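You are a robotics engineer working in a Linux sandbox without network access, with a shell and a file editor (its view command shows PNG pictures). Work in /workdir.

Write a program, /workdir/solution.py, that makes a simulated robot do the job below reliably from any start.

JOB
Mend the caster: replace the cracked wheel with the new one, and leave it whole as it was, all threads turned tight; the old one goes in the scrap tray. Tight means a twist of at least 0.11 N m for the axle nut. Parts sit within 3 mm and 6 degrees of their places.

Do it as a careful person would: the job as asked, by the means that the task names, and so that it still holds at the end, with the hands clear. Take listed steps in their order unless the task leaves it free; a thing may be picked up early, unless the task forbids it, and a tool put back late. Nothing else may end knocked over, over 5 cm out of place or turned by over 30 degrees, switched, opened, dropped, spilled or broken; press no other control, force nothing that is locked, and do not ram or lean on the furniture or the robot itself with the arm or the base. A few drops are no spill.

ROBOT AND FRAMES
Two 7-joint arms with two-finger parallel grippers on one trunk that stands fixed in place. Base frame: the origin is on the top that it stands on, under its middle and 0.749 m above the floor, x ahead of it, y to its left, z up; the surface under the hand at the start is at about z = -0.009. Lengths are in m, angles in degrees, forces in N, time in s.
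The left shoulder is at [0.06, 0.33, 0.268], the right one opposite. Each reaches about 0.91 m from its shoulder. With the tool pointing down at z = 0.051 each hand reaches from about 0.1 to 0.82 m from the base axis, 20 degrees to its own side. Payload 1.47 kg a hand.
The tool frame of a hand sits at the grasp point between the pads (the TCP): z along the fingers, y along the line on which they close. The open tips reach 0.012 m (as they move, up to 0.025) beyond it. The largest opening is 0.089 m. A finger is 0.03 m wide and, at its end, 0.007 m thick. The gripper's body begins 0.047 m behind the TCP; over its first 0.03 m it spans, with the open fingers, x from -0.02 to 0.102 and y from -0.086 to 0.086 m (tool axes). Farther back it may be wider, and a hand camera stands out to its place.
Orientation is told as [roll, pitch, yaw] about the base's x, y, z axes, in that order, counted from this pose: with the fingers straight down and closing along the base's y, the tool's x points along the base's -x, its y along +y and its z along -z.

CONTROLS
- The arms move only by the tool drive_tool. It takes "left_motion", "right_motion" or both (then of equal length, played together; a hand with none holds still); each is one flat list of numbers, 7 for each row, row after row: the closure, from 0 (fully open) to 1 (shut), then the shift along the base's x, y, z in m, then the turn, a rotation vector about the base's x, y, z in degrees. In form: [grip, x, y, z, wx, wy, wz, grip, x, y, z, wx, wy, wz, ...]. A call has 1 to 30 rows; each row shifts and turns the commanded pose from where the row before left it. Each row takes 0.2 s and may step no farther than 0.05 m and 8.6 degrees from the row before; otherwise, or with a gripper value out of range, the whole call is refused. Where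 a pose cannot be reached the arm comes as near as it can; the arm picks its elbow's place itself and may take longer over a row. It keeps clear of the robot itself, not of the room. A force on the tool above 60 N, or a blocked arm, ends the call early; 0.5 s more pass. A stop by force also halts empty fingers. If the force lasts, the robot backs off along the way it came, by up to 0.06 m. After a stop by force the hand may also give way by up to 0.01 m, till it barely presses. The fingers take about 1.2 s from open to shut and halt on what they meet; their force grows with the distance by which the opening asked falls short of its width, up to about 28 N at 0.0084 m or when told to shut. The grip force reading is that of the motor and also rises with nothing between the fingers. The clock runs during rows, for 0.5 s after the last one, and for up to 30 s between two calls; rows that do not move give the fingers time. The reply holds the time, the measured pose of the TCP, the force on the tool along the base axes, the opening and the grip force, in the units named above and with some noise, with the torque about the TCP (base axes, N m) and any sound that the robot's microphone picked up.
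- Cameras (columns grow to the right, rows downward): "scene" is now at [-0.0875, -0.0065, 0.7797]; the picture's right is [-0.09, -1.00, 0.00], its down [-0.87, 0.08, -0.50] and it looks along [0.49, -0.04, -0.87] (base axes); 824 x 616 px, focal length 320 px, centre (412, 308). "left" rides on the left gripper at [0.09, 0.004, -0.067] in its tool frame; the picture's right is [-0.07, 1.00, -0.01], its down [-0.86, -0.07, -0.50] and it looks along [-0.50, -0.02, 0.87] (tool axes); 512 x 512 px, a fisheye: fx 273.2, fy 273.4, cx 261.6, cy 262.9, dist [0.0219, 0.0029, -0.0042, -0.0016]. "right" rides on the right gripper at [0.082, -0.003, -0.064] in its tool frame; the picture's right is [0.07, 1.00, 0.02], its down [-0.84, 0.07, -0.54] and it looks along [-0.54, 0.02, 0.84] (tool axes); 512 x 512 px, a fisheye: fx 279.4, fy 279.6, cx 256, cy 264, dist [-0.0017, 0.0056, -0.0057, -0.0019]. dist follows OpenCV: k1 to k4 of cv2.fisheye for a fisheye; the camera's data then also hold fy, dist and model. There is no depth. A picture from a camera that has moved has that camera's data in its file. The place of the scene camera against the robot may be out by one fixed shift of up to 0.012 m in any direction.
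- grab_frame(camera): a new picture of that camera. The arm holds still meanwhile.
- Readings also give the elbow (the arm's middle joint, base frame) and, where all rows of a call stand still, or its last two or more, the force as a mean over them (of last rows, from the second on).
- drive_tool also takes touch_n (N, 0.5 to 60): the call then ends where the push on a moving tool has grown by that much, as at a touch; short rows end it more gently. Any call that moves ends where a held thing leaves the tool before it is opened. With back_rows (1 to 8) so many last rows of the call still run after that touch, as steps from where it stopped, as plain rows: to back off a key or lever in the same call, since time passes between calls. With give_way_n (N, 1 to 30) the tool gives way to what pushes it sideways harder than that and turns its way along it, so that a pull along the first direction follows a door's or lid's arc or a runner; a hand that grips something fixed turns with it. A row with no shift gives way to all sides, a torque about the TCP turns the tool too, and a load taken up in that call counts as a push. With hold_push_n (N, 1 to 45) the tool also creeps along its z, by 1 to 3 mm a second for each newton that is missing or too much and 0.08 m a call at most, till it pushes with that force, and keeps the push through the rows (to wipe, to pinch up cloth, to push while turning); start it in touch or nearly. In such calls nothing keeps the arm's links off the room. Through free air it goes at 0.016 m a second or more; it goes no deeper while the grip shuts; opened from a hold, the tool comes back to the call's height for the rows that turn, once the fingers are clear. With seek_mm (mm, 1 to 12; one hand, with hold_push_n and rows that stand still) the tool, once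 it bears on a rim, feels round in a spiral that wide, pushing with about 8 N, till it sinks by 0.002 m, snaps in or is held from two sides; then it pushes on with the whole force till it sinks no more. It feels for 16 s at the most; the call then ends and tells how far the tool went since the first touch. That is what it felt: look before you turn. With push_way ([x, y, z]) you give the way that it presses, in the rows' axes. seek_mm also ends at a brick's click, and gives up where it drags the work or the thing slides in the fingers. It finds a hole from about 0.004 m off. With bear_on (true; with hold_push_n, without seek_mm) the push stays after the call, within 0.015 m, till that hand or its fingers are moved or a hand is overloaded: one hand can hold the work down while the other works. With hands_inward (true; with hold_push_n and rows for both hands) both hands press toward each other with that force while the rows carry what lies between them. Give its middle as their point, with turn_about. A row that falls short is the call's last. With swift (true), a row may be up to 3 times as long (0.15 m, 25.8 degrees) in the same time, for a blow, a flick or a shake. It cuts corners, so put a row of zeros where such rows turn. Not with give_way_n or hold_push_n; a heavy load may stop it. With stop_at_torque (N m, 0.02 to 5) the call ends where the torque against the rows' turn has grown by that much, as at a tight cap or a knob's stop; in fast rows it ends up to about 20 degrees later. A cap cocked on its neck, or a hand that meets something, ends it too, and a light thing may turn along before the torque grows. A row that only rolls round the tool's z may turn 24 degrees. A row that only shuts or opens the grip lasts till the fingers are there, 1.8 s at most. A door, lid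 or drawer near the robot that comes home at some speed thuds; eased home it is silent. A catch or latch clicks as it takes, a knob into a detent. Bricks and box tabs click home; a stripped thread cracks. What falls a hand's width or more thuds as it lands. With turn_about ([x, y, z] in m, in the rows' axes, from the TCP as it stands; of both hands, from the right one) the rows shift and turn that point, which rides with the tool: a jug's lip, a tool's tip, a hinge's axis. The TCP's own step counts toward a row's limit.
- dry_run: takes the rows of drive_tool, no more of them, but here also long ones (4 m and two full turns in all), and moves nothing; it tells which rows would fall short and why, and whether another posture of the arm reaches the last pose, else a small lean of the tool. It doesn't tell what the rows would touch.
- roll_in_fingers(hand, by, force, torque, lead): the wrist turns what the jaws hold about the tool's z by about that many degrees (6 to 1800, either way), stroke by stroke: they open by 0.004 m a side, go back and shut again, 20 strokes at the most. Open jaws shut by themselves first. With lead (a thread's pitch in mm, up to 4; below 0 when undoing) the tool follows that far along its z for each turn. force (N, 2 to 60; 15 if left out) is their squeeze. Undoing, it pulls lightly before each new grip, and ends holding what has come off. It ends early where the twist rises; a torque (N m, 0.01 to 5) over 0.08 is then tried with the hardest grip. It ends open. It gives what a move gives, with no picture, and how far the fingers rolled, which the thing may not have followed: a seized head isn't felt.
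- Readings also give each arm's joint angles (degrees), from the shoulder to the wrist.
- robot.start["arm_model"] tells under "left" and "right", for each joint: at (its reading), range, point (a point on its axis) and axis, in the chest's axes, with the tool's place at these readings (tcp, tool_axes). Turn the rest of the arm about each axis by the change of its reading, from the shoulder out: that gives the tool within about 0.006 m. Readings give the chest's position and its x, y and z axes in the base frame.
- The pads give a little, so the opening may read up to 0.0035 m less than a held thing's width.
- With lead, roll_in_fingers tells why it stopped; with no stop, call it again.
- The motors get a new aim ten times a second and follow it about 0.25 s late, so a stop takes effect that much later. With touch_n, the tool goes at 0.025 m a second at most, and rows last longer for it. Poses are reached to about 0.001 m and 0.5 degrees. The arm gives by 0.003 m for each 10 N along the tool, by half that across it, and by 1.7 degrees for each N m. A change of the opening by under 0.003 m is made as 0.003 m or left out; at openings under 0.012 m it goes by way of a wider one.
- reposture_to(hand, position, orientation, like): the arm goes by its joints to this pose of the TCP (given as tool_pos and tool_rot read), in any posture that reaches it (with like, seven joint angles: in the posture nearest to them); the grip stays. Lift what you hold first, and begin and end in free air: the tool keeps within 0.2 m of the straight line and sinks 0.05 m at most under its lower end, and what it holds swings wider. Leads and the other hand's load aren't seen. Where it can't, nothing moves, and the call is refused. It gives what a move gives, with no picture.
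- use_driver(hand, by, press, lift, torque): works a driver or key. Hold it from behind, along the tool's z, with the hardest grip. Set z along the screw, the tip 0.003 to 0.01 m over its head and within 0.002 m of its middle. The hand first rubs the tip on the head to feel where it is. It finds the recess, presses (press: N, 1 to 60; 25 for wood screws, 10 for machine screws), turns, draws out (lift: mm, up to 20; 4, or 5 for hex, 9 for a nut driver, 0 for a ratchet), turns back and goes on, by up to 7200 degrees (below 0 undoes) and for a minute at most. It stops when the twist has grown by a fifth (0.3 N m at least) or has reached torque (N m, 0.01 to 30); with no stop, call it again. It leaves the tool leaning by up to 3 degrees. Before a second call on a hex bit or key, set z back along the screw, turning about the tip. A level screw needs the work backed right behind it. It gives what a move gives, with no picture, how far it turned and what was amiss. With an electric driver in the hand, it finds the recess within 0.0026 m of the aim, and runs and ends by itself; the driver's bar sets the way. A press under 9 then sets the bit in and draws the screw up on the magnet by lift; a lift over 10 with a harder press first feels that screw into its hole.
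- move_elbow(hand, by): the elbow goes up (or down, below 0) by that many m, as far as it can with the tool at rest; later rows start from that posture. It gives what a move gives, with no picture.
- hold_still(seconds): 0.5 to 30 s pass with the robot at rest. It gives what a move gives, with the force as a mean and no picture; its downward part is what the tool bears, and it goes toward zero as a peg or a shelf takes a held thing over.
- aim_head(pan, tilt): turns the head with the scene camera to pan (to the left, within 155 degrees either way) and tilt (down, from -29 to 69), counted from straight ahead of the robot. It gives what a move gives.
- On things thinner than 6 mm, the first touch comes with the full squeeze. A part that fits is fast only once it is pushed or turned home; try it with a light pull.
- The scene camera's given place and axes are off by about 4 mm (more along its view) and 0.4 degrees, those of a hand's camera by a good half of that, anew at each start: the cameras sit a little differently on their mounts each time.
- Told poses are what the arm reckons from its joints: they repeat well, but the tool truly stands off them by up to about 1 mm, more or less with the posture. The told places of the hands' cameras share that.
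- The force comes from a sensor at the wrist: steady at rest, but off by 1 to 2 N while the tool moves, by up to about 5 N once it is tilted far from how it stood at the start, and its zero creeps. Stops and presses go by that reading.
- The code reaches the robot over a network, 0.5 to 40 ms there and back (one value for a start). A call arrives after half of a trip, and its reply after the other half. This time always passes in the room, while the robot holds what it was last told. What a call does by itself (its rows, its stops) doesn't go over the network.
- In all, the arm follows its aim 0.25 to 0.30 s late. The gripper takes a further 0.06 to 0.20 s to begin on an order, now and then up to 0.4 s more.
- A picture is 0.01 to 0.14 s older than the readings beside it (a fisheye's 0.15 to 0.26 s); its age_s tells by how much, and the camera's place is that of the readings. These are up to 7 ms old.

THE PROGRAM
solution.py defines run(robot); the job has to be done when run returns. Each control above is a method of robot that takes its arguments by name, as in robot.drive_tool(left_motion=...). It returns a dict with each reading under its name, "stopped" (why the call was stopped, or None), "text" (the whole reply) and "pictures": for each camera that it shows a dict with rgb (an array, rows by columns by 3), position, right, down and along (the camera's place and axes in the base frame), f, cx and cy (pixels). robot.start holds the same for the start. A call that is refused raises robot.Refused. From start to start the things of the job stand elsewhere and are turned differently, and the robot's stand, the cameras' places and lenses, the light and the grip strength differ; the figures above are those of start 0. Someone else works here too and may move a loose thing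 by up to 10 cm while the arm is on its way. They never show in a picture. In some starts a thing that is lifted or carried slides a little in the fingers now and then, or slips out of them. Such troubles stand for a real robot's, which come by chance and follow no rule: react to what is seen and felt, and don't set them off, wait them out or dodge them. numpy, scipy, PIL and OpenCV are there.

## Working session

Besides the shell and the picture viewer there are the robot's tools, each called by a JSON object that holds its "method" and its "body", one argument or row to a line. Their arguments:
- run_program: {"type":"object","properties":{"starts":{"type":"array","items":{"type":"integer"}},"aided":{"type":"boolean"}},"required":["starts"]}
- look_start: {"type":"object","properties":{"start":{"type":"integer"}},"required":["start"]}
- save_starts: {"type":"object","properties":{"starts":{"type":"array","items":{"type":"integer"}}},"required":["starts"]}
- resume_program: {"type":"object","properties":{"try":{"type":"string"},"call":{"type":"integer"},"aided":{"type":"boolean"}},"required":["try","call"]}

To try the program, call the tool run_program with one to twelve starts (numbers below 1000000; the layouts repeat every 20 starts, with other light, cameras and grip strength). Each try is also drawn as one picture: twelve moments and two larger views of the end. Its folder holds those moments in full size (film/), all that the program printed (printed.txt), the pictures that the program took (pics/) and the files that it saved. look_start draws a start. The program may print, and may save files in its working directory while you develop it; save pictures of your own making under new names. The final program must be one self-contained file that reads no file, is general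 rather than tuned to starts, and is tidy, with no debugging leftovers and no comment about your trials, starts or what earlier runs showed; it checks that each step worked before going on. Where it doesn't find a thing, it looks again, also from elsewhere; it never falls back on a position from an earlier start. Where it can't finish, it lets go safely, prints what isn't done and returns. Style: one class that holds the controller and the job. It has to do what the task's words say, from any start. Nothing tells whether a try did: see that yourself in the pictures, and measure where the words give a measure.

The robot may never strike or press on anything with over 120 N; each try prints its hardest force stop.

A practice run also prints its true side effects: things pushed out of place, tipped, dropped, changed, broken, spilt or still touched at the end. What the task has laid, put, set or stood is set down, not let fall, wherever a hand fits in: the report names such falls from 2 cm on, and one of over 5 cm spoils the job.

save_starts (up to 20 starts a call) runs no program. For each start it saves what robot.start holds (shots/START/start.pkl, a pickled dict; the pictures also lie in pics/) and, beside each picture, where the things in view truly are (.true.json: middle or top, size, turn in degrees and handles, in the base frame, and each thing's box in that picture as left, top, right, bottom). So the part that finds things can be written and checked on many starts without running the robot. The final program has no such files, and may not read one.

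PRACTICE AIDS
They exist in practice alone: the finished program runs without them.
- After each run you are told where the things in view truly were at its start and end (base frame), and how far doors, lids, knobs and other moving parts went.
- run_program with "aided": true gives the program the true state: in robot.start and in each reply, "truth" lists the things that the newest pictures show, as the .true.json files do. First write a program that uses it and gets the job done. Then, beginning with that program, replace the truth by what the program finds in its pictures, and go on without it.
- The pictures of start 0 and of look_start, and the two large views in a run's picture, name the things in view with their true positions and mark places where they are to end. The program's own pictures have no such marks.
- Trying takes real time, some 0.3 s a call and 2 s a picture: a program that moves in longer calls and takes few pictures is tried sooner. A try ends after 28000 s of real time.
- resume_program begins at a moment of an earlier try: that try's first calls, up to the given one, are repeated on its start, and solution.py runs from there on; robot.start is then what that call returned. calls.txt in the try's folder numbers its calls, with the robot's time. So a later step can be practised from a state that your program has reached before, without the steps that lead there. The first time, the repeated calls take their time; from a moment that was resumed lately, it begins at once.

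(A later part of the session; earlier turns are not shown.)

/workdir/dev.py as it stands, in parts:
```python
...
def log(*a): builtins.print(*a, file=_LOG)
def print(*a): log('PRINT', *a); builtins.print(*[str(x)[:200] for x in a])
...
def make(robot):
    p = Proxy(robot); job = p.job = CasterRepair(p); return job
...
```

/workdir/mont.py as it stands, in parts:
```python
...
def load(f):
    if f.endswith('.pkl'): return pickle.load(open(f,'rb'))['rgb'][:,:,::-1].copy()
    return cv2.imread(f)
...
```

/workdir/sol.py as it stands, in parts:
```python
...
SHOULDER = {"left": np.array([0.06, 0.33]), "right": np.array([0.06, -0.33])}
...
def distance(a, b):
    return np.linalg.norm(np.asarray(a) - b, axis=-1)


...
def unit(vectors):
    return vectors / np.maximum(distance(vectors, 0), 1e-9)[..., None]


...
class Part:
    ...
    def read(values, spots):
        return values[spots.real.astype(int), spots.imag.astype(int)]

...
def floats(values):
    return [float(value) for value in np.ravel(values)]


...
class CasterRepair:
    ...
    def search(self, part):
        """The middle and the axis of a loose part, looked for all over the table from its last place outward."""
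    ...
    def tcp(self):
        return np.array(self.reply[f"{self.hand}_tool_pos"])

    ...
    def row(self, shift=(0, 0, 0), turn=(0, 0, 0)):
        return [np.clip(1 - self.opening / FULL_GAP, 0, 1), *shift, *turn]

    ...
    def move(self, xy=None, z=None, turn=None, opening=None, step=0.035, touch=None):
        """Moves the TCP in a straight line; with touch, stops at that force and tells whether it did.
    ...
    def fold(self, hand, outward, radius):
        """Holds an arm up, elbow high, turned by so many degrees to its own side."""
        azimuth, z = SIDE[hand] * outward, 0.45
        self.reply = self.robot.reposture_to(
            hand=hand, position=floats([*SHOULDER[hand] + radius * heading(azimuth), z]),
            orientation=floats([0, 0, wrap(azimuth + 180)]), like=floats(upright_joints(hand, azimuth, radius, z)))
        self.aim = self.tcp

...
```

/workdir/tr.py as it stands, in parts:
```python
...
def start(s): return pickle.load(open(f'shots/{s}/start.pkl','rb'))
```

```bash
cd /workdir && sed -n 108,160p runs/031_start130/log.txt | cut -c1-250; echo; sed -n 272,302p runs/031_start133/log.txt | cut -c1-330; echo; sed -n 268,297p runs/031_start138/log.txt | cut -c1-330
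```

```text
      T axle spacer [0.278, -0.026, 0.075] yaw -93.0 tilt 0 [0.071, 0.08]
      T axle nut [0.454, 0.052, -0.004] yaw 62.0 tilt 0 [-0.01, 0.001]
      T rubber mallet [0.611, 0.403, 0.019] yaw -85.0 tilt 0 [-0.01, 0.048]
> match (pic,nut,[0.454, 0.0518],0.0300,0.0004)
< match ([0.454, 0.0506],0.9248)
< close_look ([0.454, 0.0506],-88.1381)
> take_off (washer)
    #73 drive  t 291.9 [0.4537, 0.0516, 0.163] [0.3, -0.1, -88.2] F [0.3, 0.1, -0.2] M [-0.02, 0.04, -0.01] g 0.0333  
    #75 drive  t 296.3 [0.2768, -0.0265, 0.1625] [0.2, 0.0, 122.6] F [0.3, 0.0, 0.1] M [0.0, 0.04, 0.01] g 0.0424  
> grip (washer,[0.2779, -0.0263],0.0799)
    #76 drive  t 297.8 [0.2772, -0.0263, 0.1195] [0.3, -0.1, 122.8] F [-0.2, 0.3, 0.3] M [-0.04, -0.02, 0.01] g 0.0424  
    #77 drive {'touch_n': 3} t 299.3 [0.277, -0.0259, 0.1051] [0.3, 0.0, 122.8] F [-0.1, 0.0, 0.1] M [0.0, -0.01, -0.01] g 0.0424  
    #78 drive  t 300.6 [0.2776, -0.026, 0.1049] [0.3, -0.1, 122.8] F [0.0, 0.2, 0.3] M [-0.02, -0.01, 0.0] g 0.0247  
< grip True
    #79 drive  t 302.6 [0.2779, -0.0261, 0.1211] [0.3, -0.1, 122.9] F [1.3, 1.0, 0.2] M [0.01, 0.01, 0.01] g 0.0088 stopped in row 6 (left hand): the held thing left the tool 
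    #80 hold_  t 304.1 [0.2779, -0.0261, 0.1211] [0.3, -0.1, 122.9] F [0.2, 0.2, 0.0] M [0.0, -0.05, 0.0] g 0.0088  
    #81 drive  t 305.5 [0.2779, -0.0261, 0.121] [0.3, -0.1, 122.9] F [0.2, 0.1, 0.0] M [-0.03, 0.03, 0.01] g 0.0416  
PRINT Trying again to take off the washer: the washer slipped out of the fingers.
> recover (washer,the washer slipped out of the fingers)
    #82 drive  t 307.0 [0.2776, -0.0264, 0.1632] [0.2, 0.0, 122.9] F [0.1, 0.1, 0.3] M [-0.02, 0.0, 0.01] g 0.0416  
    #84 drive  t 307.7 [0.2776, -0.0261, 0.1624] [0.3, -0.1, 122.9] F [0.0, 0.3, 0.1] M [-0.06, 0.0, 0.01] g 0.0416  
> grip (washer,[0.2779, -0.0263],0.0799)
    #85 drive  t 309.3 [0.2777, -0.0261, 0.1197] [0.3, -0.1, 122.9] F [0.0, 0.0, 0.1] M [-0.02, -0.01, 0.01] g 0.0416  
    #86 drive {'touch_n': 3} t 310.8 [0.2775, -0.0261, 0.1043] [0.3, -0.1, 122.9] F [0.1, 0.2, -0.1] M [-0.03, 0.01, 0.01] g 0.0416  
    #87 drive  t 311.9 [0.2776, -0.0261, 0.1043] [0.3, -0.1, 122.9] F [0.0, 0.2, 0.1] M [-0.03, -0.01, 0.01] g 0.0247  
< grip True
    #88 drive  t 313.0 [0.2776, -0.0261, 0.1042] [0.3, -0.1, 122.9] F [0.0, 0.2, 0.1] M [-0.03, 0.0, 0.01] g 0.0424  
> take_off (washer)
    #89 drive  t 314.8 [0.278, -0.0259, 0.1622] [0.3, -0.1, 122.9] F [-0.1, 0.1, 0.0] M [-0.01, -0.02, 0.0] g 0.0424  
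    #91 drive  t 315.5 [0.2779, -0.026, 0.1619] [0.3, -0.1, 122.9] F [-0.2, 0.2, -0.1] M [-0.03, -0.03, 0.01] g 0.0424  
> grip (washer,[0.2779, -0.0263],0.0799)
    #92 drive  t 317.0 [0.2779, -0.0267, 0.1189] [0.3, -0.1, 122.9] F [0.0, 0.1, 0.1] M [-0.03, 0.01, 0.01] g 0.0424  
    #93 drive {'touch_n': 3} t 318.5 [0.2782, -0.0266, 0.1047] [0.3, -0.2, 122.9] F [-0.2, 0.2, 0.1] M [-0.03, -0.02, 0.01] g 0.0424  
    #94 drive  t 319.9 [0.2781, -0.0265, 0.1045] [0.3, -0.1, 122.9] F [0.0, 0.1, 0.0] M [-0.02, -0.01, 0.01] g 0.0247  
< grip True
    #95 drive  t 321.6 [0.2779, -0.0264, 0.121] [0.3, -0.1, 122.9] F [-0.2, 0.0, -0.1] M [0.0, -0.03, 0.0] g 0.0247  
    #96 drive  t 323.3 [0.278, -0.0264, 0.1625] [0.3, -0.1, 122.9] F [-0.1, 0.1, -0.3] M [-0.03, -0.02, 0.01] g 0.0247  
> park (washer)
> free_spot (washer)
    #97 pic 9 scene
      T thick washer [0.278, -0.026, 0.14] yaw -93.0 tilt 0 [0.138, 0.141]
< free_spot [0.49, 0.104]
> set_down ([0.49, 0.104],-0.0094)
    #99 drive  t 326.0 [0.4907, 0.104, 0.1619] [0.5, 0.0, 137.8] F [-0.1, 0.2, 0.1] M [-0.04, -0.01, 0.01] g 0.0 stopped in row 10 (left hand): the held thing left the tool ['heard: thud']
    #100 hold_  t 327.5 [0.4905, 0.104, 0.1617] [0.4, 0.1, 137.8] F [-0.2, 0.2, 0.1] M [-0.04, -0.02, 0.0] g 0.0  
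    #101 drive  t 329.1 [0.4905, 0.104, 0.1617] [0.4, 0.1, 137.7] F [-0.1, 0.2, 0.1] M [-0.04, -0.01, 0.0] g 0.0421  
PRINT Trying again to take off the washer: the washer slipped out of the fingers.
> recover (washer,the washer slipped out of the fingers)
> retrieve (washer)
> search (washer)
    #103 drive  t 332.5 [0.4906, 0.1043, 0.1629] [0.4, -0.1, -117.5] F [0.3, -0.3, -0.3] M [0.04, 0.04, 0.01] g 0.0889  
    #104 hold_  t 333.5 [0.4905, 0.104, 0.1633] [0.5, -0.1, -117.6] F [0.0, -0.1, -0.2] M [0.0, -0.01, 0.01] g 0.0889  
    #105 pic 10 left

> match (pic,new wheel,[0.2505, -0.3466],0.0300,0.0004)
< match ([0.2497, -0.3554],0.7768)
< close_look ([0.2497, -0.3554],-159.9000)
    #174 drive  t 427.2 [0.249, -0.3554, 0.06] [0.3, 0.1, -159.9] F [-0.1, 0.5, 0.0] M [-0.07, -0.03, 0.0] g 0.0547  
> grip (new wheel,[0.2497, -0.3554],-0.0077)
    #175 drive  t 428.0 [0.249, -0.3554, 0.0574] [0.3, 0.1, -159.9] F [0.3, -0.1, 0.1] M [0.02, 0.03, 0.0] g 0.0547  
    #176 drive {'touch_n': 3} t 429.9 [0.2489, -0.3555, 0.0381] [0.3, 0.1, -159.9] F [0.1, 0.2, -0.3] M [-0.03, -0.01, 0.0] g 0.0547  
    #177 drive  t 431.8 [0.249, -0.3555, 0.0382] [0.4, 0.1, -159.9] F [-0.7, 3.2, 2.7] M [-0.01, -0.02, 0.02] g 0.0399  
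< grip True
    #178 drive  t 435.3 [0.2457, -0.3459, 0.1724] [0.3, 0.1, -159.9] F [0.3, 0.5, -3.4] M [-0.06, 0.03, 0.01] g 0.0399  
> slip_on (new wheel)
    #180 drive  t 438.4 [0.2304, -0.169, 0.1726] [0.5, -0.2, 110.4] F [0.2, 0.3, -4.4] M [-0.01, 0.04, 0.0] g 0.0399  
    #181 drive {'touch_n': 4} t 439.3 [0.2307, -0.1693, 0.1643] [0.4, 0.0, 110.4] F [0.3, 0.0, -3.1] M [0.01, 0.04, 0.02] g 0.0399  
    #182 drive  t 440.1 [0.2306, -0.1696, 0.1662] [0.4, 0.0, 110.4] F [0.2, 0.2, -3.7] M [-0.03, 0.03, 0.01] g 0.0399  
    #183 drive  t 440.8 [0.2317, -0.1694, 0.1647] [0.4, -0.1, 110.4] F [0.4, 0.7, -3.4] M [-0.1, 0.04, 0.01] g 0.0399  
    #184 drive  t 441.5 [0.2306, -0.1693, 0.1667] [0.4, -0.1, 110.4] F [0.4, -0.1, -4.1] M [0.02, 0.05, 0.0] g 0.0399  
    #185 drive  t 442.3 [0.2315, -0.1693, 0.1645] [0.4, -0.1, 110.4] F [-0.2, 0.5, -3.9] M [-0.06, -0.03, 0.0] g 0.0399  
    #186 drive  t 443.0 [0.2305, -0.1704, 0.1662] [0.4, 0.0, 110.4] F [0.1, 0.5, -4.0] M [-0.06, 0.02, 0.0] g 0.0399  
    #187 drive  t 443.8 [0.2315, -0.1691, 0.1646] [0.4, -0.1, 110.4] F [0.4, 0.1, -3.6] M [0.0, 0.05, 0.0] g 0.0399  
    #188 drive {'touch_n': 4} t 450.3 [0.2311, -0.1697, 0.1046] [0.4, -0.1, 110.4] F [0.1, 0.4, -3.5] M [-0.04, 0.0, 0.0] g 0.0399  
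    #189 drive {'touch_n': 4} t 453.6 [0.2311, -0.1697, 0.0829] [0.4, -0.1, 110.4] F [-0.3, 0.6, -2.5] M [-0.06, -0.05, 0.0] g 0.0399 stopped in row 14 (left hand): TOUCH 
    #190 drive {'hold_push_n': 5, 'seek_mm': 2} t 470.8 [0.2331, -0.171, 0.0827] [0.4, -0.3, 109.0] F [-1.5, 3.5, 2.6] M [0.07, -0.02, 0.02] g 0.0399  ['the left tool went since the first touch: [0.0017, -0.0008, 0.0]']
    #191 drive {'touch_n': 4} t 471.7 [0.233, -0.1713, 0.0827] [0.4, -0.4, 109.8] F [-0.1, 2.1, -1.1] M [0.0, 0.04, 0.0] g 0.0399 stopped in row 2 (left hand): TOUCH 
    #192 drive {'hold_push_n': 5, 'seek_mm': 2} t 488.7 [0.2316, -0.1698, 0.0828] [0.1, -0.1, 110.5] F [0.7, 0.2, 0.2] M [-0.04, -0.02, -0.01] g 0.0399  ['the left tool went since the first touch: [-0.0007, 0.0016, -0.0001]']
    #193 drive {'touch_n': 4} t 489.8 [0.2311, -0.1696, 0.0828] [0.1, -0.1, 110.2] F [0.2, 0.4, -1.9] M [-0.04, 0.06, 0.0] g 0.0399 stopped in row 3 (left hand): TOUCH 
    #194 drive {'hold_push_n': 5, 'seek_mm': 4} t 506.9 [0.2295, -0.1699, 0.0829] [-0.1, 0.3, 109.9] F [5.6, 0.3, 2.4] M [0.08, -0.22, 0.01] g 0.0399  ['the left tool went since the first touch: [-0.0025, -0.0001, 0.0001]']
    #195 drive {'touch_n': 4} t 508.0 [0.2295, -0.1696, 0.0829] [-0.2, 0.2, 109.9] F [1.0, 0.5, -1.5] M [0.0, -0.04, 0.0] g 0.0399 stopped in row 3 (left hand): TOUCH 
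    #196 drive {'hold_push_n': 5, 'seek_mm': 2} t 525.1 [0.2299, -0.171, 0.0829] [-0.2, 0.1, 109.9] F [1.0, 2.2, 0.5] M [-0.06, 0.02, 0.01] g 0.0399  ['the left tool went since the first touch: [0.0007, -0.0012, 0.0]']
    #197 drive {'touch_n': 4} t 526.2 [0.2295, -0.1707, 0.0829] [-0.2, 0.1, 109.8] F [0.4, 1.2, -1.7] M [-0.07, 0.05, 0.02] g 0.0399 stopped in row 3 (left hand): TOUCH 
PRINT Trying again to fit the new wheel: the new wheel would not go onto the axle.
> recover (new wheel,the new wheel would not go onto the axle)

> close_look (new wheel)
    #171 drive  t 458.6 [0.2389, -0.3023, 0.1411] [-0.1, 0.2, -154.2] F [0.5, -0.1, 0.1] M [0.01, 0.05, 0.0] g 0.0528  
    #172 hold_  t 459.6 [0.2388, -0.3023, 0.1411] [-0.1, 0.1, -154.2] F [0.4, -0.3, 0.0] M [0.03, 0.04, 0.0] g 0.0528  
    #173 pic 20 left
> match (pic,new wheel,[0.2384, -0.3023],0.0300,0.0004)
< match ([0.2352, -0.3015],0.7027)
< close_look ([0.2352, -0.3015],-154.2000)
    #174 drive  t 461.9 [0.2353, -0.3015, 0.0622] [-0.1, 0.2, -154.2] F [0.5, -0.3, 0.0] M [0.05, 0.04, -0.01] g 0.0528  
> grip (new wheel,[0.2352, -0.3015],-0.0052)
    #175 drive  t 462.7 [0.2354, -0.3016, 0.0589] [-0.1, 0.1, -154.2] F [0.5, -0.2, 0.4] M [0.04, 0.06, 0.0] g 0.0528  
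    #176 drive {'touch_n': 3} t 464.6 [0.2357, -0.3016, 0.0397] [-0.1, 0.1, -154.2] F [0.7, -0.5, -0.1] M [0.08, 0.08, 0.0] g 0.0528  
    #177 drive  t 466.0 [0.2356, -0.3015, 0.0394] [-0.1, 0.1, -154.2] F [0.7, -0.4, 0.9] M [0.22, 0.22, -0.03] g 0.0369  
< grip True
    #178 drive  t 469.2 [0.2351, -0.3013, 0.1672] [-0.1, 0.1, -154.2] F [0.5, -0.3, -2.1] M [0.04, 0.05, -0.01] g 0.0369  
> slip_on (new wheel)
    #180 drive  t 472.4 [0.2646, -0.1047, 0.1669] [-0.3, -0.2, 116.0] F [0.5, -0.4, -2.5] M [0.06, 0.06, -0.01] g 0.0364  
    #181 drive {'touch_n': 4} t 473.4 [0.2646, -0.1047, 0.1595] [-0.4, -0.1, 116.0] F [0.6, -0.3, -2.0] M [0.04, 0.07, -0.01] g 0.0364  
    #182 drive  t 474.1 [0.2644, -0.1044, 0.1608] [-0.3, -0.1, 116.0] F [0.3, -0.3, -2.4] M [0.05, 0.03, 0.0] g 0.0364  
    #183 drive {'touch_n': 4} t 480.7 [0.2643, -0.1046, 0.1016] [-0.3, -0.1, 116.0] F [0.3, -0.3, -2.4] M [0.03, 0.03, 0.0] g 0.0364  
    #184 drive {'touch_n': 4} t 483.4 [0.2644, -0.1048, 0.0829] [-0.3, -0.1, 116.0] F [0.5, -0.5, -2.0] M [0.07, 0.06, 0.0] g 0.0364 stopped in row 11 (left hand): TOUCH 
    #185 drive {'hold_push_n': 5, 'seek_mm': 2} t 489.4 [0.2632, -0.1024, 0.0829] [0.1, 0.8, 115.8] F [1.4, -1.9, -2.1] M [0.0, 0.01, 0.0] g 0.0364 stopped in row 6 (left hand): it sank and bears again, or is held from two sides ['the left tool went since the first touch: [-0.0015, 0.003, 0.0]']
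    #186 drive {'touch_n': 4} t 490.4 [0.2632, -0.1024, 0.0829] [0.1, 0.7, 115.8] F [1.1, -1.2, -2.5] M [0.02, 0.05, 0.0] g 0.0364 stopped in row 3 (left hand): TOUCH 
    #187 drive {'hold_push_n': 5, 'seek_mm': 2} t 507.5 [0.262, -0.1049, 0.083] [-0.2, 0.7, 114.9] F [5.1, 0.2, 1.9] M [0.1, -0.18, -0.01] g 0.0364  ['the left tool went since the first touch: [-0.001, -0.0022, 0.0]']
    #188 drive {'touch_n': 4} t 508.6 [0.2619, -0.1044, 0.083] [-0.2, 0.6, 115.5] F [1.4, 0.0, -1.7] M [0.07, 0.02, -0.01] g 0.0364 stopped in row 3 (left hand): TOUCH 
    #189 drive {'hold_push_n': 5, 'seek_mm': 4} t 525.7 [0.2653, -0.1038, 0.083] [0.2, 0.7, 115.9] F [1.2, -0.5, 0.3] M [0.05, 0.0, 0.0] g 0.0364  ['the left tool went since the first touch: [0.0032, 0.0009, 0.0]']
    #190 drive {'touch_n': 4} t 526.7 [0.2648, -0.1035, 0.083] [0.3, 0.6, 115.8] F [0.5, -0.3, -2.0] M [0.04, 0.06, 0.0] g 0.0364 stopped in row 2 (left hand): TOUCH 
    #191 drive {'hold_push_n': 5, 'seek_mm': 2} t 543.8 [0.2636, -0.1031, 0.0828] [0.2, 0.8, 116.0] F [0.7, -1.7, 2.7] M [0.01, 0.04, -0.03] g 0.0364  ['the left tool went since the first touch: [-0.0014, 0.0015, 0.0]']
    #192 drive {'touch_n': 4} t 544.9 [0.2635, -0.1027, 0.0828] [0.2, 0.6, 116.0] F [0.5, -0.7, -1.2] M [0.02, 0.02, 0.0] g 0.0364 stopped in row 3 (left hand): TOUCH 
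PRINT Trying again to fit the new wheel: the new wheel would not go onto the axle.
> recover (new wheel,the new wheel would not go onto the axle)
```

```bash
cd /workdir && sed -n 225,252p runs/031_start131/log.txt | cut -c1-330; echo ...; sed -n 312,330p runs/031_start131/log.txt | cut -c1-330; ls -d runs/*_start{11,31,71,111}
```

```text
    #143 drive  t 422.8 [0.342, 0.4757, 0.0814] [-0.2, -0.2, 121.7] F [0.1, -0.2, -0.6] M [0.04, 0.02, 0.0] g 0.0415  
    #144 hold_  t 423.9 [0.3418, 0.4755, 0.0822] [-0.1, -0.2, 121.7] F [-0.1, 0.1, -0.2] M [-0.01, -0.02, -0.01] g 0.0415  
    #145 pic 16 left
      T wheel bearing [0.342, 0.476, 0.006] yaw -86.0 tilt 0 [-0.002, 0.013]
> match (pic,bearing,[0.3421, 0.4756],0.0300,0.0004)
< match ([0.3421, 0.4764],0.9833)
< close_look ([0.3421, 0.4764],121.7000)
> scrap (cracked wheel)
    #146 drive  t 426.3 [0.3422, 0.4747, 0.1702] [-0.2, -0.2, 121.7] F [0.3, -0.5, -0.8] M [0.07, 0.05, -0.01] g 0.0415  
    #148 drive  t 430.3 [0.2456, 0.0314, 0.1697] [-0.1, -0.2, 121.7] F [0.1, -0.1, -0.2] M [0.01, 0.02, -0.01] g 0.0524  
> grip (cracked wheel,[0.2447, 0.0311],0.0356)
    #149 drive  t 433.2 [0.2439, 0.0305, 0.0998] [-0.1, -0.2, 121.7] F [0.2, -0.2, -0.2] M [0.03, 0.04, 0.0] g 0.0524  
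    #150 drive {'touch_n': 3} t 435.2 [0.244, 0.0307, 0.0808] [-0.1, -0.3, 121.7] F [0.2, -0.4, -0.3] M [0.07, 0.03, 0.0] g 0.0524  
    #151 drive  t 436.6 [0.2444, 0.0306, 0.081] [-0.1, -0.3, 121.7] F [0.1, -0.3, 0.1] M [0.08, 0.0, -0.01] g 0.0376  
< grip True
    #152 drive  t 438.4 [0.2442, 0.0305, 0.097] [-0.1, -0.3, 121.7] F [0.0, -0.4, -1.7] M [0.06, 0.0, 0.0] g 0.0376  
    #153 drive  t 440.9 [0.2444, 0.0309, 0.172] [-0.1, -0.2, 121.7] F [0.2, -0.5, -1.9] M [0.08, 0.04, -0.01] g 0.0376  
> look_for_tray ()
    #154 pic 17 scene
      T cracked wheel [0.244, 0.031, 0.142] yaw -85.0 tilt 0 [0.127, 0.157]
< look_for_tray [0.24, 0.2374]
> set_down ([0.24, 0.2374],0.0019)
    #155 dry [1.0, -0.004, 0.207, -0.0, 0.0, 0.0, -0.0, 1.0, 0.0, 0.0, -0.104, -0.0, -0.0, 0.0, 1.0, 0.0, 0.0, -0.02, 0.0, 0.0, 0.0] left hand would fall short: row 3 (row 3: the arm would meet the robot's body; short by 0.019 m and 0.0 degrees; another posture of the arm reaches the last pos
    #156 dry [1.0, 0.0, 0.0, 0.0, 0.0, 0.0, -0.0, 1.0, -0.004, 0.207, -0.0, 0.0, 0.0, 0.0, 1.0, 0.0, 0.0, -0.104, -0.0, -0.0, 0.0, 1.0, 0.0, 0.0, -0.02, 0.0, 0.0, 0.0] left hand would fall short: row 4 (row 4: the arm would meet the robot's body; short by 0.019 m and 0.0 degrees; another posture of the arm reaches the last pos
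    #157 dry [1.0, -0.004, 0.207, -0.0, 0.0, 0.0, 0.0, 1.0, 0.0, 0.0, 0.0, 0.0, 0.0, -0.0, 1.0, 0.0, 0.0, -0.104, -0.0, -0.0, 0.0, 1.0, 0.0, 0.0, -0.02, 0.0, 0.0, 0.0] left hand would fall short: row 4 (row 4: the arm would meet the robot's body; short by 0.019 m and 0.0 degrees; another posture of the arm reaches the last pos
    #158 dry [1.0, -0.004, 0.207, -0.0, 0.0, 0.0, 15.0, 1.0, 0.0, 0.0, -0.104, -0.0, -0.0, 0.0, 1.0, 0.0, 0.0, -0.02, 0.0, 0.0, 0.0] left hand would fall short: row 3 (row 3: the arm would meet the robot's body; short by 0.005 m and 0.0 degrees; another posture of the arm reaches the last pos
    #159 dry [1.0, 0.0, 0.0, 0.0, 0.0, 0.0, 15.0, 1.0, -0.004, 0.207, -0.0, 0.0, 0.0, 0.0, 1.0, 0.0, 0.0, -0.104, -0.0, -0.0, 0.0, 1.0, 0.0, 0.0, -0.02, 0.0, 0.0, 0.0] left hand would fall short: row 4 (row 4: the arm would meet the robot's body; short by 0.019 m and 0.0 degrees; another posture of the arm reaches the last pos
    #160 dry [1.0, -0.004, 0.207, -0.0, 0.0, 0.0, 0.0, 1.0, 0.0, 0.0, 0.0, 0.0, 0.0, 15.0, 1.0, 0.0, 0.0, -0.104, -0.0, -0.0, 0.0, 1.0, 0.0, 0.0, -0.02, 0.0, 0.0, 0.0] left hand would fall short: row 4 (row 4: the arm would meet the robot's body; short by 0.006 m and 0.0 degrees; another posture of the arm reaches the last pos
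...
    #220 dry [1.0, -0.004, 0.207, -0.0, 0.0, 0.0, 0.0, 1.0, 0.0, 0.0, 0.0, 0.0, 0.0, 180.0, 1.0, 0.0, 0.0, -0.104, 0.0, 0.0, 0.0, 1.0, 0.0, 0.0, -0.02, 0.0, 0.0, 0.0] left hand would fall short: row 4 (row 4: the arm would meet the robot's body; short by 0.008 m and 0.0 degrees; another posture of the arm reaches the last pos
    #221 dry [1.0, -0.004, 0.207, -0.0, 0.0, 0.0, -165.0, 1.0, 0.0, 0.0, -0.104, 0.0, 0.0, 0.0, 1.0, 0.0, 0.0, -0.02, 0.0, 0.0, 0.0] left hand would fall short: row 1, 2, 3 (row 1: the arm would meet the robot's body; short by 0.01 m and 8.0 degrees; another posture of the arm reaches the las
    #222 dry [1.0, 0.0, 0.0, 0.0, 0.0, 0.0, -165.0, 1.0, -0.004, 0.207, -0.0, 0.0, 0.0, 0.0, 1.0, 0.0, 0.0, -0.104, 0.0, 0.0, 0.0, 1.0, 0.0, 0.0, -0.02, 0.0, 0.0, 0.0] left hand would fall short: row 3, 4 (row 3: the arm would meet the robot's body; short by 0.046 m and 0.0 degrees; another posture of the arm reaches the last 
    #223 dry [1.0, -0.004, 0.207, -0.0, 0.0, 0.0, 0.0, 1.0, 0.0, 0.0, 0.0, 0.0, 0.0, -165.0, 1.0, 0.0, 0.0, -0.104, 0.0, 0.0, 0.0, 1.0, 0.0, 0.0, -0.02, 0.0, 0.0, 0.0] left hand would fall short: row 2, 3, 4 (row 2: the arm would meet the robot's body; short by 0.0 m and 21.0 degrees; another posture of the arm reaches the las
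    #224 dry [1.0, -0.004, 0.207, -0.0, 0.0, 0.0, -150.0, 1.0, 0.0, 0.0, -0.104, 0.0, 0.0, 0.0, 1.0, 0.0, 0.0, -0.02, 0.0, 0.0, 0.0] left hand would fall short: row 2, 3 (row 2: the arm would meet the robot's body; short by 0.055 m and 0.0 degrees; another posture of the arm reaches the last 
    #225 dry [1.0, 0.0, 0.0, 0.0, 0.0, 0.0, -150.0, 1.0, -0.004, 0.207, -0.0, 0.0, 0.0, 0.0, 1.0, 0.0, 0.0, -0.104, 0.0, 0.0, 0.0, 1.0, 0.0, 0.0, -0.02, 0.0, 0.0, 0.0] left hand would fall short: row 3, 4 (row 3: the arm would meet the robot's body; short by 0.046 m and 0.0 degrees; another posture of the arm reaches the last 
    #226 dry [1.0, -0.004, 0.207, -0.0, 0.0, 0.0, 0.0, 1.0, 0.0, 0.0, 0.0, 0.0, 0.0, -150.0, 1.0, 0.0, 0.0, -0.104, 0.0, 0.0, 0.0, 1.0, 0.0, 0.0, -0.02, 0.0, 0.0, 0.0] left hand would fall short: row 2, 4 (row 2: the arm would meet the robot's body; short by 0.0 m and 5.0 degrees; another posture of the arm reaches the last po
> straighten ()
    #227 drive  t 448.5 [0.2442, 0.031, 0.3994] [-0.2, -0.2, 121.7] F [-0.2, 0.0, -2.0] M [-0.01, -0.02, 0.0] g 0.0376  
PRINT Trying again to lay the cracked wheel in the scrap tray: it found no way there; nothing moved.
> recover (cracked wheel,it found no way there; nothing moved)
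> free_spot (cracked wheel)
    #229 pic 18 scene
      T cracked wheel [0.244, 0.03, 0.37] yaw -85.0 tilt 0 [0.355, 0.384]
< free_spot [0.398, 0.576]
> set_down ([0.398, 0.576],-0.0021)
    #231 drive  t 454.4 [0.3968, 0.5759, 0.1712] [-0.2, -0.2, 121.7] F [-0.2, -0.2, -1.4] M [0.03, -0.04, 0.01] g 0.0376  
    #232 drive  t 456.6 [0.3964, 0.5758, 0.0937] [-0.2, -0.2, 121.7] F [-0.1, -0.4, -1.8] M [0.05, 0.0, 0.0] g 0.0376  
    #233 drive {'touch_n': 3} t 458.9 [0.3967, 0.5754, 0.0508] [-0.1, -0.2, 121.7] F [-0.1, -0.1, -1.8] M [0.01, -0.02, 0.0] g 0.0376  
runs/009_start11
runs/016_start31
runs/018_start71
runs/029_start111
```

```bash
cd /workdir && cat slips.py; for d in 133 138; do grep -n "STATE" runs/031_start$d/log.txt; awk '/> slip_on \(new wheel\)/{c++} c==2{print} /fit \(bearing/{if(c==2)exit}' runs/031_start$d/log.txt | cut -c1-260 | tail -16; done
```

```text
import glob,re,sys
for f in sorted(glob.glob('runs/0*/log.txt')):
    L=open(f).read().split('\n')
    for i,l in enumerate(L):
        if 'held thing left' in l and l.strip().startswith('#') and not any('INJECT' in x for x in L[max(i-4,0):i]):
            nxt=[x for x in L[i:i+6] if 'slipped' in x]
            if not nxt: continue
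            prev=[x for x in L[:i] if re.search(r' t [\d.]+ \[',x)][-1]
            p=lambda x: re.search(r' t [\d.]+ (\[.*?\])',x).group(1)
            nm=re.search(r'the ([a-z ]+) slipped',nxt[0]).group(1).split('the ')[-1]
            T=[x.strip() for x in L[i:i+40] if x.strip().startswith('T ') and nm in x][:1]
            print(f[5:-8],nm,p(prev),'->',p(l),re.search(r'row \d+',l).group(0),T and T[0][T[0].index('['):][:44])
752:STATE table -0.0077 size 1.0161 axis [0.2313, -0.1702] scene [0.0101, 0.004] cam ([0.0013, -0.0006],[0.002, -0.0006],[0.0024, -0.0008],[0.002, -0.0011],[0.0027, -0.0008],[0.0021, -0.0006])
    #278 drive {'hold_push_n': 5, 'seek_mm': 2} t 647.0 [0.2315, -0.1715, 0.0785] [-0.5, 0.5, 110.1] F [0.1, 0.7, -2.0] M [-0.12, -0.02, 0.02] g 0.0384 stopped in row 6 (left hand): it sank and bears again, or is held from two sides ['the left tool went since 
    #279 drive {'touch_n': 4} t 648.2 [0.2314, -0.1716, 0.0784] [-0.5, 0.5, 110.1] F [-0.2, 0.8, -2.0] M [-0.11, -0.03, 0.02] g 0.0384 stopped in row 3 (left hand): TOUCH 
    #280 drive  t 649.0 [0.2313, -0.1713, 0.0788] [-0.5, 0.4, 110.1] F [-0.4, 0.2, -3.9] M [-0.03, -0.08, 0.01] g 0.0384  
    #281 drive  t 649.7 [0.2309, -0.1706, 0.0795] [0.0, 0.4, 110.1] F [0.3, -0.1, -3.8] M [-0.11, 0.0, 0.02] g 0.0384  
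    #282 drive  t 650.5 [0.2314, -0.1705, 0.081] [0.0, 0.3, 110.1] F [0.3, 0.1, -3.6] M [-0.04, 0.0, 0.01] g 0.0384  
    #283 drive {'touch_n': 3} t 652.3 [0.2313, -0.1711, 0.0784] [0.0, 0.2, 110.1] F [-0.3, 0.8, -2.4] M [-0.11, -0.06, 0.0] g 0.0384 stopped in row 6 (left hand): TOUCH 
    #284 drive  t 653.4 [0.2315, -0.1704, 0.0785] [0.0, 0.3, 110.1] F [0.0, 0.5, 0.3] M [-0.07, -0.01, 0.01] g 0.0547  
> is_home (new wheel)
    #285 drive  t 654.4 [0.2316, -0.1702, 0.0949] [0.0, 0.3, 110.1] F [0.0, 0.5, 0.0] M [-0.07, -0.01, 0.01] g 0.0551  
    #286 drive  t 655.7 [0.2316, -0.1702, 0.0949] [0.0, 0.2, 110.1] F [-0.1, 0.5, 0.0] M [-0.07, -0.02, 0.01] g 0.0281  
    #287 drive  t 656.5 [0.2316, -0.1702, 0.0948] [0.0, 0.2, 110.1] F [-0.2, 0.6, 0.0] M [-0.08, -0.03, 0.0] g 0.0281  
> feel_height (0.0594)
    #288 drive {'touch_n': 2.5} t 658.9 [0.2317, -0.1707, 0.0881] [0.0, 0.2, 110.1] F [-0.1, 0.9, 0.4] M [-0.06, -0.01, 0.03] g 0.0281 stopped in row 9 (left hand): TOUCH 
< feel_height 0.0635
< is_home True
> fit (bearing)
640:STATE table -0.0052 size 0.9685 axis [0.264, -0.1043] scene [0.0038, 0.0062] cam ([0.0046, -0.0007],[0.0041, -0.0007],[0.004, -0.0001],[0.0035, -0.0003],[0.0042, -0.0005],[0.0037, -0.0007])
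    #269 drive {'touch_n': 4} t 660.4 [0.2641, -0.1046, 0.0843] [0.2, 0.2, 116.1] F [0.5, -0.4, -2.2] M [0.06, 0.06, 0.0] g 0.038 stopped in row 10 (left hand): TOUCH 
    #270 drive {'hold_push_n': 5, 'seek_mm': 2} t 664.8 [0.2639, -0.1034, 0.0778] [0.1, 0.3, 116.0] F [0.6, -0.5, -2.1] M [0.07, 0.07, 0.0] g 0.038 stopped in row 6 (left hand): it sank and bears again, or is held from two sides ['the left tool went since the 
    #271 drive {'touch_n': 4} t 665.9 [0.264, -0.1035, 0.0779] [0.2, 0.3, 116.0] F [0.7, -0.4, -2.0] M [0.05, 0.09, 0.0] g 0.038 stopped in row 3 (left hand): TOUCH 
    #272 drive  t 666.8 [0.2642, -0.1034, 0.0793] [0.2, 0.3, 116.0] F [0.9, -0.4, -1.5] M [0.04, 0.12, 0.0] g 0.038  
    #273 drive  t 667.5 [0.2639, -0.1046, 0.0788] [0.2, 0.2, 116.0] F [0.5, 0.4, -2.0] M [0.11, 0.09, 0.0] g 0.038  
    #274 drive {'touch_n': 3} t 668.8 [0.2638, -0.1046, 0.0782] [0.1, 0.3, 116.0] F [0.6, 0.2, -1.7] M [0.1, 0.11, 0.0] g 0.038 stopped in row 4 (left hand): TOUCH 
    #275 drive  t 669.9 [0.264, -0.1052, 0.0779] [0.1, 0.3, 116.0] F [0.7, -0.4, 0.3] M [0.04, 0.08, 0.01] g 0.0528  
> is_home (new wheel)
    #276 drive  t 670.9 [0.2642, -0.1053, 0.0944] [0.1, 0.3, 116.1] F [0.7, -0.3, 0.4] M [0.04, 0.09, 0.0] g 0.0528  
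    #277 drive  t 672.0 [0.264, -0.1044, 0.0944] [0.1, 0.3, 116.1] F [0.7, -0.4, 0.4] M [0.05, 0.09, 0.0] g 0.0268  
    #278 drive  t 672.7 [0.264, -0.1044, 0.0944] [0.1, 0.3, 116.1] F [0.7, -0.4, 0.3] M [0.05, 0.08, 0.0] g 0.0268  
> feel_height (0.0586)
    #279 drive {'touch_n': 2.5} t 674.9 [0.2644, -0.1045, 0.0873] [0.1, 0.3, 116.1] F [0.6, -0.4, 0.9] M [0.1, 0.07, 0.02] g 0.0268 stopped in row 8 (left hand): TOUCH 
< feel_height 0.0626
< is_home True
> fit (bearing)
```

```bash
cd /workdir && cat > /tmp/w.py <<'E'
import glob,re,os
for f in sorted(glob.glob('runs/0[123]*/log.txt')):
    if int(f[5:8])<16: continue
    L=open(f).read().split('\n')
    st=[l for l in L if l.startswith('STATE')]
    if not st: continue
    tb,sz=[float(x) for x in re.search(r'table (\S+) size (\S+)',st[0]).groups()]
    for i,l in enumerate(L):
        if l.startswith('> slip_on (new wheel'):
            k=max(j for j in range(i) if L[j].startswith('< grip True'))
            z0=float(re.search(r't [\d.]+ \[.*?,.*?,(.*?)\]',L[k-1]).group(1)); seated=z0+.039*sz
            out=[]
            for m in L[i+1:]:
                if m.startswith(('>','PRINT')): out.append(m[:20]); break
                g=re.search(r't [\d.]+ \[.*?,.*?,(.*?)\]',m)
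                if g and ('TOUCH' in m or 'seek' in m): out.append(('s' if 'seek' in m else 'T')+'%.1f'%((float(g.group(1))-seated)*1000))
            print(f[5:-8],'%.3f'%sz,' '.join(out))
E
python3 /tmp/w.py
```

```text
016_start25 0.978 T7.1 s0.6 T0.6 s0.2 T0.2 s0.4 T0.4 s0.3 T0.4 PRINT Trying again t
016_start25 0.978 T0.5 T0.7 > is_home (new wheel
016_start26 1.017 T7.2 s0.3 T0.3 T0.3 > is_home (new wheel
016_start31 0.961 T0.6 T0.5 > is_home (new wheel
016_start38 0.970 T7.1 s1.0 T0.8 s0.6 T0.6 s0.5 T0.4 s0.8 T0.8 PRINT Trying again t
016_start38 0.970 T0.1 T0.2 > is_home (new wheel
016_start39 0.979 T7.1 s0.4 T0.4 s0.5 T0.5 s0.5 T0.7 s0.4 T0.4 PRINT Trying again t
016_start39 0.979 T6.8 s0.1 T0.1 T0.3 > is_home (new wheel
017_start22 1.007 T0.3 T0.2 > is_home (new wheel
017_start23 0.990 T7.1 s0.3 T0.3 T0.4 > is_home (new wheel
017_start28 0.986 T0.5 T0.4 > is_home (new wheel
017_start33 1.017 T0.5 T0.5 > is_home (new wheel
017_start35 0.997 T7.0 s0.4 T0.4 T0.3 > is_home (new wheel
017_start37 0.999 T0.2 T0.4 > is_home (new wheel
017_start47 0.986 T6.6 s0.8 T0.8 T0.9 > is_home (new wheel
017_start50 0.977 T6.8 s0.5 T0.5 T0.5 > is_home (new wheel
017_start52 1.005 T0.6 T0.6 > is_home (new wheel
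017_start54 1.027 T7.2 s0.5 T0.5 T0.6 > is_home (new wheel
017_start56 0.960 T0.4 T0.7 > is_home (new wheel
024_start100 1.006 T7.4 s0.6 T0.8 T0.9 > is_home (new wheel
024_start101 1.010 T7.0 s0.1 T0.1 T0.1 > is_home (new wheel
024_start102 1.004 T6.8 s0.2 T0.2 T0.2 > is_home (new wheel
024_start103 0.991 T0.4 T0.6 > is_home (new wheel
024_start104 0.967 T6.9 s0.5 T0.5 T0.4 > is_home (new wheel
024_start105 0.977 T0.6 T0.7 > is_home (new wheel
024_start106 1.018 T0.2 T0.4 > is_home (new wheel
024_start107 0.986 T6.9 s0.7 T0.7 T0.8 > is_home (new wheel
024_start108 0.986 T6.4 s0.5 T0.5 T0.6 > is_home (new wheel
024_start109 1.010 T7.1 s0.4 T0.4 T0.4 > is_home (new wheel
029_start114 1.028 T3.1 s-3.9 > is_home (new wheel
030_start116 0.960 T7.3 s0.9 T0.9 T0.7 > is_home (new wheel
030_start117 0.998 T7.1 s0.6 T0.7 T0.4 > is_home (new wheel
030_start118 0.969 PRINT Trying again t
030_start118 0.969 T6.6 s1.3 T1.3 T0.9 > is_home (new wheel
030_start119 0.983 T6.6 s0.3 T0.2 T0.2 > is_home (new wheel
030_start125 0.978 T0.2 T0.3 > is_home (new wheel
031_start132 1.004 T0.9 T0.7 > is_home (new wheel
031_start133 1.016 T5.1 s4.9 T4.9 s5.0 T5.0 s5.1 T5.1 s5.1 T5.1 PRINT Trying again t
031_start133 1.016 T6.9 s0.3 T0.2 T0.2 > is_home (new wheel
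031_start135 0.999 T7.0 s0.3 T0.4 T0.2 > is_home (new wheel
031_start137 0.999 T7.2 s0.3 T0.3 T0.5 > is_home (new wheel
031_start138 0.969 T5.7 s5.7 T5.7 s5.8 T5.8 s5.8 T5.8 s5.6 T5.6 PRINT Trying again t
031_start138 0.969 T6.9 s0.4 T0.5 T0.8 > is_home (new wheel
031_start139 0.981 T7.2 s0.7 T0.7 T0.6 > is_home (new wheel
```

```bash
cd /workdir && ls runs/031_start131; grep -n "" runs/031_start131/calls.txt | sed -n '1,5p;120,135p' | cut -c1-200; cat mk.sh; cat exp.py; cat inj.py; grep -c "> straighten" runs/0[123]*/log.txt | grep -v ":0"; grep -l "found no way" runs/*/log.txt
```

```text
calls.txt
film
film.png
log.txt
pics
printed.txt
solution.py
1:1 2.6 s drive_tool
2:2 4.4 s drive_tool
3:3 8.9 s reposture_to
4:4 11.6 s reposture_to
5:5 15.3 s reposture_to
120:120 381.4 s drive_tool
121:121 383.9 s drive_tool
122:122 386.3 s drive_tool
123:123 388.7 s drive_tool
124:124 389.9 s drive_tool
125:125 392.1 s drive_tool
126:126 393.1 s hold_still
127:127 393.1 s grab_frame
128:128 395.3 s drive_tool
129:129 395.4 s dry_run
130:130 398.9 s drive_tool
131:131 400.9 s drive_tool
132:132 402.6 s drive_tool
133:133 404.0 s drive_tool
134:134 405.8 s drive_tool
135:135 407.9 s drive_tool
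mk () 
{ 
    cat sol.py dev.py inj.py exp.py | sed "s/if self.held and 'truth' in self.robot.start:/if False:/" > solution.py;
    python3 -c "import solution"
}
mk

def run(robot):
    global _rng
    j=make(robot); _rng=np.random.default_rng(int(abs(robot.start['left_tool_pos'][0])*1e4))
    _to=j.take_off; _fit=j.fit; seen=set(); _go=j.go_over
    def take_off(p):
        if p.name in ('cap','guard') and ('o',p.name) not in seen: seen.add(('o',p.name)); DROPS.add(p.name)
        return _to(p)
    def fit(p):
        if p.name in ('cap','guard') and ('f',p.name) not in seen: seen.add(('f',p.name)); DROPS.add(p.name)
        return _fit(p)
    def go_over(p):
        if p is j.new_wheel and 'w' not in seen and distance(p.place,SHOULDER['right'])>.24: seen.add('w'); raise OutOfReach('test')
        return _go(p)
    j.take_off=take_off; j.fit=fit; j.go_over=go_over
    try: j.run()
    except Exception: print(traceback.format_exc()[-200:]); log(traceback.format_exc())
    state(j)

# ---- fault injection
_rng=None; DROPS=set()
_drive = CasterRepair.drive
def drive(self, rows, **options):
    p=self.held
    if p and p.name in DROPS and not options and np.hypot(*rows[0][1:3])>.004 and len(rows)>3:
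        DROPS.discard(p.name); k=int(_rng.integers(len(rows)//3,len(rows))); log('INJECT',p.name,k,len(rows))
        rows=[list(r) for r in rows[:k+2]]
        for r in rows[k:]: r[0]=1-self.gap_for(p)/FULL_GAP
        self.robot.drive_tool(**{self.hand+'_motion':floats(rows)}); rows=[self.row()]
    return _drive(self, rows, **options)
CasterRepair.drive = drive
runs/029_start112/log.txt:2
runs/029_start114/log.txt:1
runs/029_start115/log.txt:1
runs/031_start131/log.txt:1
runs/011_start2/log.txt
runs/029_start111/log.txt
runs/031_start131/log.txt
runs/tmp/log.txt
```

```bash
cd /workdir && grep -n -B4 -A3 "found no way" runs/029_start111/log.txt runs/011_start2/log.txt | cut -c1-240 | head -50; for d in 016_start31 018_start71; do grep -n -A14 "> look_for_tray" runs/$d/log.txt | cut -c1-220 | head -24; done; cat shots/11/pics/*scene.true.json 2>/dev/null | python3 -c "
import json,sys
for t in json.load(sys.stdin):
    if 'tray' in str(t): print(t)
"
```

```text
runs/029_start111/log.txt-831-    #647 drive  t 1027.1 [0.3007, 0.09, 0.1704] [0.0, 0.1, -149.8] F [0.2, 0.6, -0.5] M [-0.08, 0.02, 0.01] g 0.0516  
runs/029_start111/log.txt-832-    #648 drive  t 1029.3 [0.2996, 0.0903, 0.43] [0.0, 0.1, -149.8] F [0.1, 0.1, -0.4] M [0.0, 0.03, 0.01] g 0.0516  
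runs/029_start111/log.txt-833-    #649 repos  t 1031.8 [0.2998, 0.0902, 0.4295] [0.0, 0.1, -149.8] F [0.1, 0.0, -0.6] M [0.0, 0.02, 0.0] g 0.0516  
runs/029_start111/log.txt-834-    #650 repos  t 1035.4 [0.2998, 0.0902, 0.4295] [0.0, 0.1, -149.8] F [0.2, 0.3, -0.5] M [-0.03, 0.03, 0.01] g 0.0516  
runs/029_start111/log.txt:835:PRINT Stopped, because it found no way there; nothing moved. Not done: take off the guard; take off the bearing; lay the cracked wheel in the scrap tray; fit the new wheel; fit the bearing; fit the guard; fit t
runs/029_start111/log.txt-836-    #652 drive {'touch_n': 4} t 1042.0 [0.3005, 0.0901, 0.3396] [0.0, 0.1, -149.8] F [-0.2, 0.3, -0.4] M [-0.05, -0.02, 0.01] g 0.0516  
runs/029_start111/log.txt-837-    #653 drive {'touch_n': 4} t 1048.7 [0.3002, 0.0898, 0.2494] [0.0, 0.1, -149.8] F [0.3, 0.3, -0.5] M [-0.04, 0.05, 0.02] g 0.0516  
runs/029_start111/log.txt-838-    #654 drive {'touch_n': 4} t 1055.2 [0.3002, 0.0899, 0.1592] [0.0, 0.1, -149.8] F [0.0, 0.0, -0.4] M [0.01, 0.02, 0.01] g 0.0516  
--
runs/011_start2/log.txt-21- 110 oobAAAboo | oooAAAooo | ooooAoooo | ooooooooo | 
runs/011_start2/log.txt-22- 130 ooAAAAAAo | oobAAAobo | ooooAAooo | ooooAAooo | 
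runs/011_start2/log.txt-23- 150 AAAAAAAAA | AAAAAAAAA | AoAAAAAAo | oooAAAooo | 
runs/011_start2/log.txt-24-152.7 [-79.0, 6.1, -1.0, 72.5, 0.1, 101.4, -0.2] [-80.   6.   0.  73.   0. 101.  -0.] None
runs/011_start2/log.txt:25:it found no way there; nothing moved
260:> look_for_tray ()
261-    #160 pic 23 scene
262-      T cracked wheel [0.245, 0.031, 0.142] yaw -85.0 tilt 0 [0.127, 0.156]
263-< look_for_tray [0.2439, 0.2364]
264-> set_down ([0.2439, 0.2364],0.0027)
265-    #161 dry [1.0, -0.001, 0.206, 0.0, 0.0, 0.0, -0.0, 1.0, 0.0, 0.0, -0.124, 0.0, 0.0, 0.0] left hand would fall short: row 2 (row 2: the arm would meet the robot's body; short by 0.019 m and 0.0 degrees; another po
266-    #162 dry [1.0, -0.0, 0.0, 0.0, 0.0, 0.0, -0.0, 1.0, -0.001, 0.206, 0.0, 0.0, 0.0, 0.0, 1.0, 0.0, 0.0, -0.124, 0.0, 0.0, 0.0] left hand would fall short: row 3 (row 3: the arm would meet the robot's body; short by
267-    #163 dry [1.0, -0.001, 0.206, 0.0, 0.0, 0.0, 0.0, 1.0, -0.0, 0.0, 0.0, 0.0, 0.0, -0.0, 1.0, 0.0, 0.0, -0.124, 0.0, 0.0, 0.0] left hand would fall short: row 3 (row 3: the arm would meet the robot's body; short by
268-    #165 drive  t 413.8 [0.2434, 0.2362, 0.1713] [-0.3, -0.1, 137.9] F [0.2, -0.6, -2.9] M [0.09, 0.04, 0.0] g 0.0375  
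269-    #166 pic 24 left
270-      T cracked wheel [0.243, 0.237, 0.141] yaw -70.0 tilt 0 [0.126, 0.156]
271-HELD cracked wheel dx -0.3 dy -0.3 dz 0.0 tilt 0
272-    #167 drive  t 415.6 [0.2434, 0.2358, 0.0977] [-0.3, -0.2, 137.9] F [-0.2, -0.6, -3.0] M [0.1, 0.0, 0.0] g 0.0375  
273-    #168 drive {'touch_n': 3} t 418.2 [0.2434, 0.2361, 0.0556] [-0.3, -0.2, 137.9] F [0.1, -0.2, -2.6] M [0.04, 0.02, 0.0] g 0.0375  
274-    #169 drive {'touch_n': 2.5} t 421.1 [0.244, 0.2361, 0.0469] [-0.3, -0.2, 137.9] F [0.2, -0.4, -2.8] M [0.06, 0.03, 0.0] g 0.0375 stopped in row 12 (left hand): TOUCH 
```

```bash
cd /workdir && ls shots/11 shots/11/pics; python3 - <<'E'
import json,glob,numpy as np
for s in range(20):
    fs=glob.glob(f'shots/{s}/**/*scene*.true.json',recursive=True)
    if not fs: continue
    T=json.load(open(fs[0]))
    T=T if isinstance(T,list) else T.get('things',T)
    tr=[t for t in T if 'tray' in t['name']]; ax=[t for t in T if 'cracked' in t['name']]; nw=[t for t in T if 'new wheel' in t['name']]
    c=lambda t: np.array(t.get('centre',t.get('top'))[:2])
    d=lambda p,h: np.linalg.norm(p-[.06,.33*h])
    h=1 if d(c(ax[0]),1)>.3 else -1
    print(s,h,'tray',c(tr[0]),tr[0].get('size'),tr[0].get('yaw'),'d %.3f'%d(c(tr[0]),h),'axis d %.3f'%d(c(ax[0]),h),'new d %.3f'%d(c(nw[0]),h))
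E
```

```text
shots/11:
pics
start.pkl

shots/11/pics:
000_left.json
000_left.png
000_left.true.json
000_right.json
000_right.png
000_right.true.json
000_scene.json
000_scene.png
000_scene.true.json
0 1 tray [0.272 0.121] [0.173, 0.173, 0.037] -87.0 d 0.298 axis d 0.462 new d 0.475
1 1 tray [0.339 0.185] [0.191, 0.191, 0.037] -94.0 d 0.314 axis d 0.424 new d 0.528
3 1 tray [0.237 0.103] [0.172, 0.172, 0.036] -88.0 d 0.288 axis d 0.466 new d 0.513
4 1 tray [0.332 0.077] [0.168, 0.168, 0.033] -87.0 d 0.371 axis d 0.512 new d 0.526
5 1 tray [0.272 0.103] [0.185, 0.185, 0.034] -89.0 d 0.311 axis d 0.498 new d 0.679
6 1 tray [0.33  0.196] [0.192, 0.192, 0.034] -96.0 d 0.301 axis d 0.432 new d 0.623
7 1 tray [0.357 0.129] [0.168, 0.168, 0.033] -109.0 d 0.359 axis d 0.485 new d 0.544
8 1 tray [0.303 0.092] [0.17, 0.17, 0.034] -88.0 d 0.340 axis d 0.524 new d 0.711
9 1 tray [0.271 0.154] [0.18, 0.18, 0.035] -95.0 d 0.275 axis d 0.417 new d 0.555
10 1 tray [0.315 0.183] [0.17, 0.17, 0.037] -101.0 d 0.294 axis d 0.417 new d 0.435Traceback (most recent call last):
  File "<stdin>", line 11, in <module>
IndexError: list index out of range
```

```bash
cd /workdir && cat > exp.py <<'E'

def run(robot):
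    j=make(robot); j.opening=0
    print(robot.start['left_joint angles'], robot.start['right_joint angles'], j.tcp)
    tray=np.array([0.24,0.2374]); u=unit(tray-SHOULDER['left'])
    for d in (-.01,0,.005,.01,.015,.02,.03):
        p=tray+d*u; s=''
        for turn in range(-60,181,20):
            rows=[j.row([*(p-j.tcp[:2]),0],(0,0,turn)), j.row((0,0,-.104)), j.row((0,0,-.02))]
            t=robot.dry_run(left_motion=floats(rows))['text']; s+='o' if 'every row' in t else 'x'
        print('%.3f'%distance(p,SHOULDER['left']),s)
    j.move(z=.4)
    for o,r in ((-50,.34),(-50,.36),(-40,.4),(-20,.36)):
        try: j.fold('left',o,r); print('ok',o,r,j.reply['left_joint angles'])
        except robot.Refused as e: print(o,r,e,j.reply['left_joint angles'])
E
bash mk.sh
```

```text
(no output)
```

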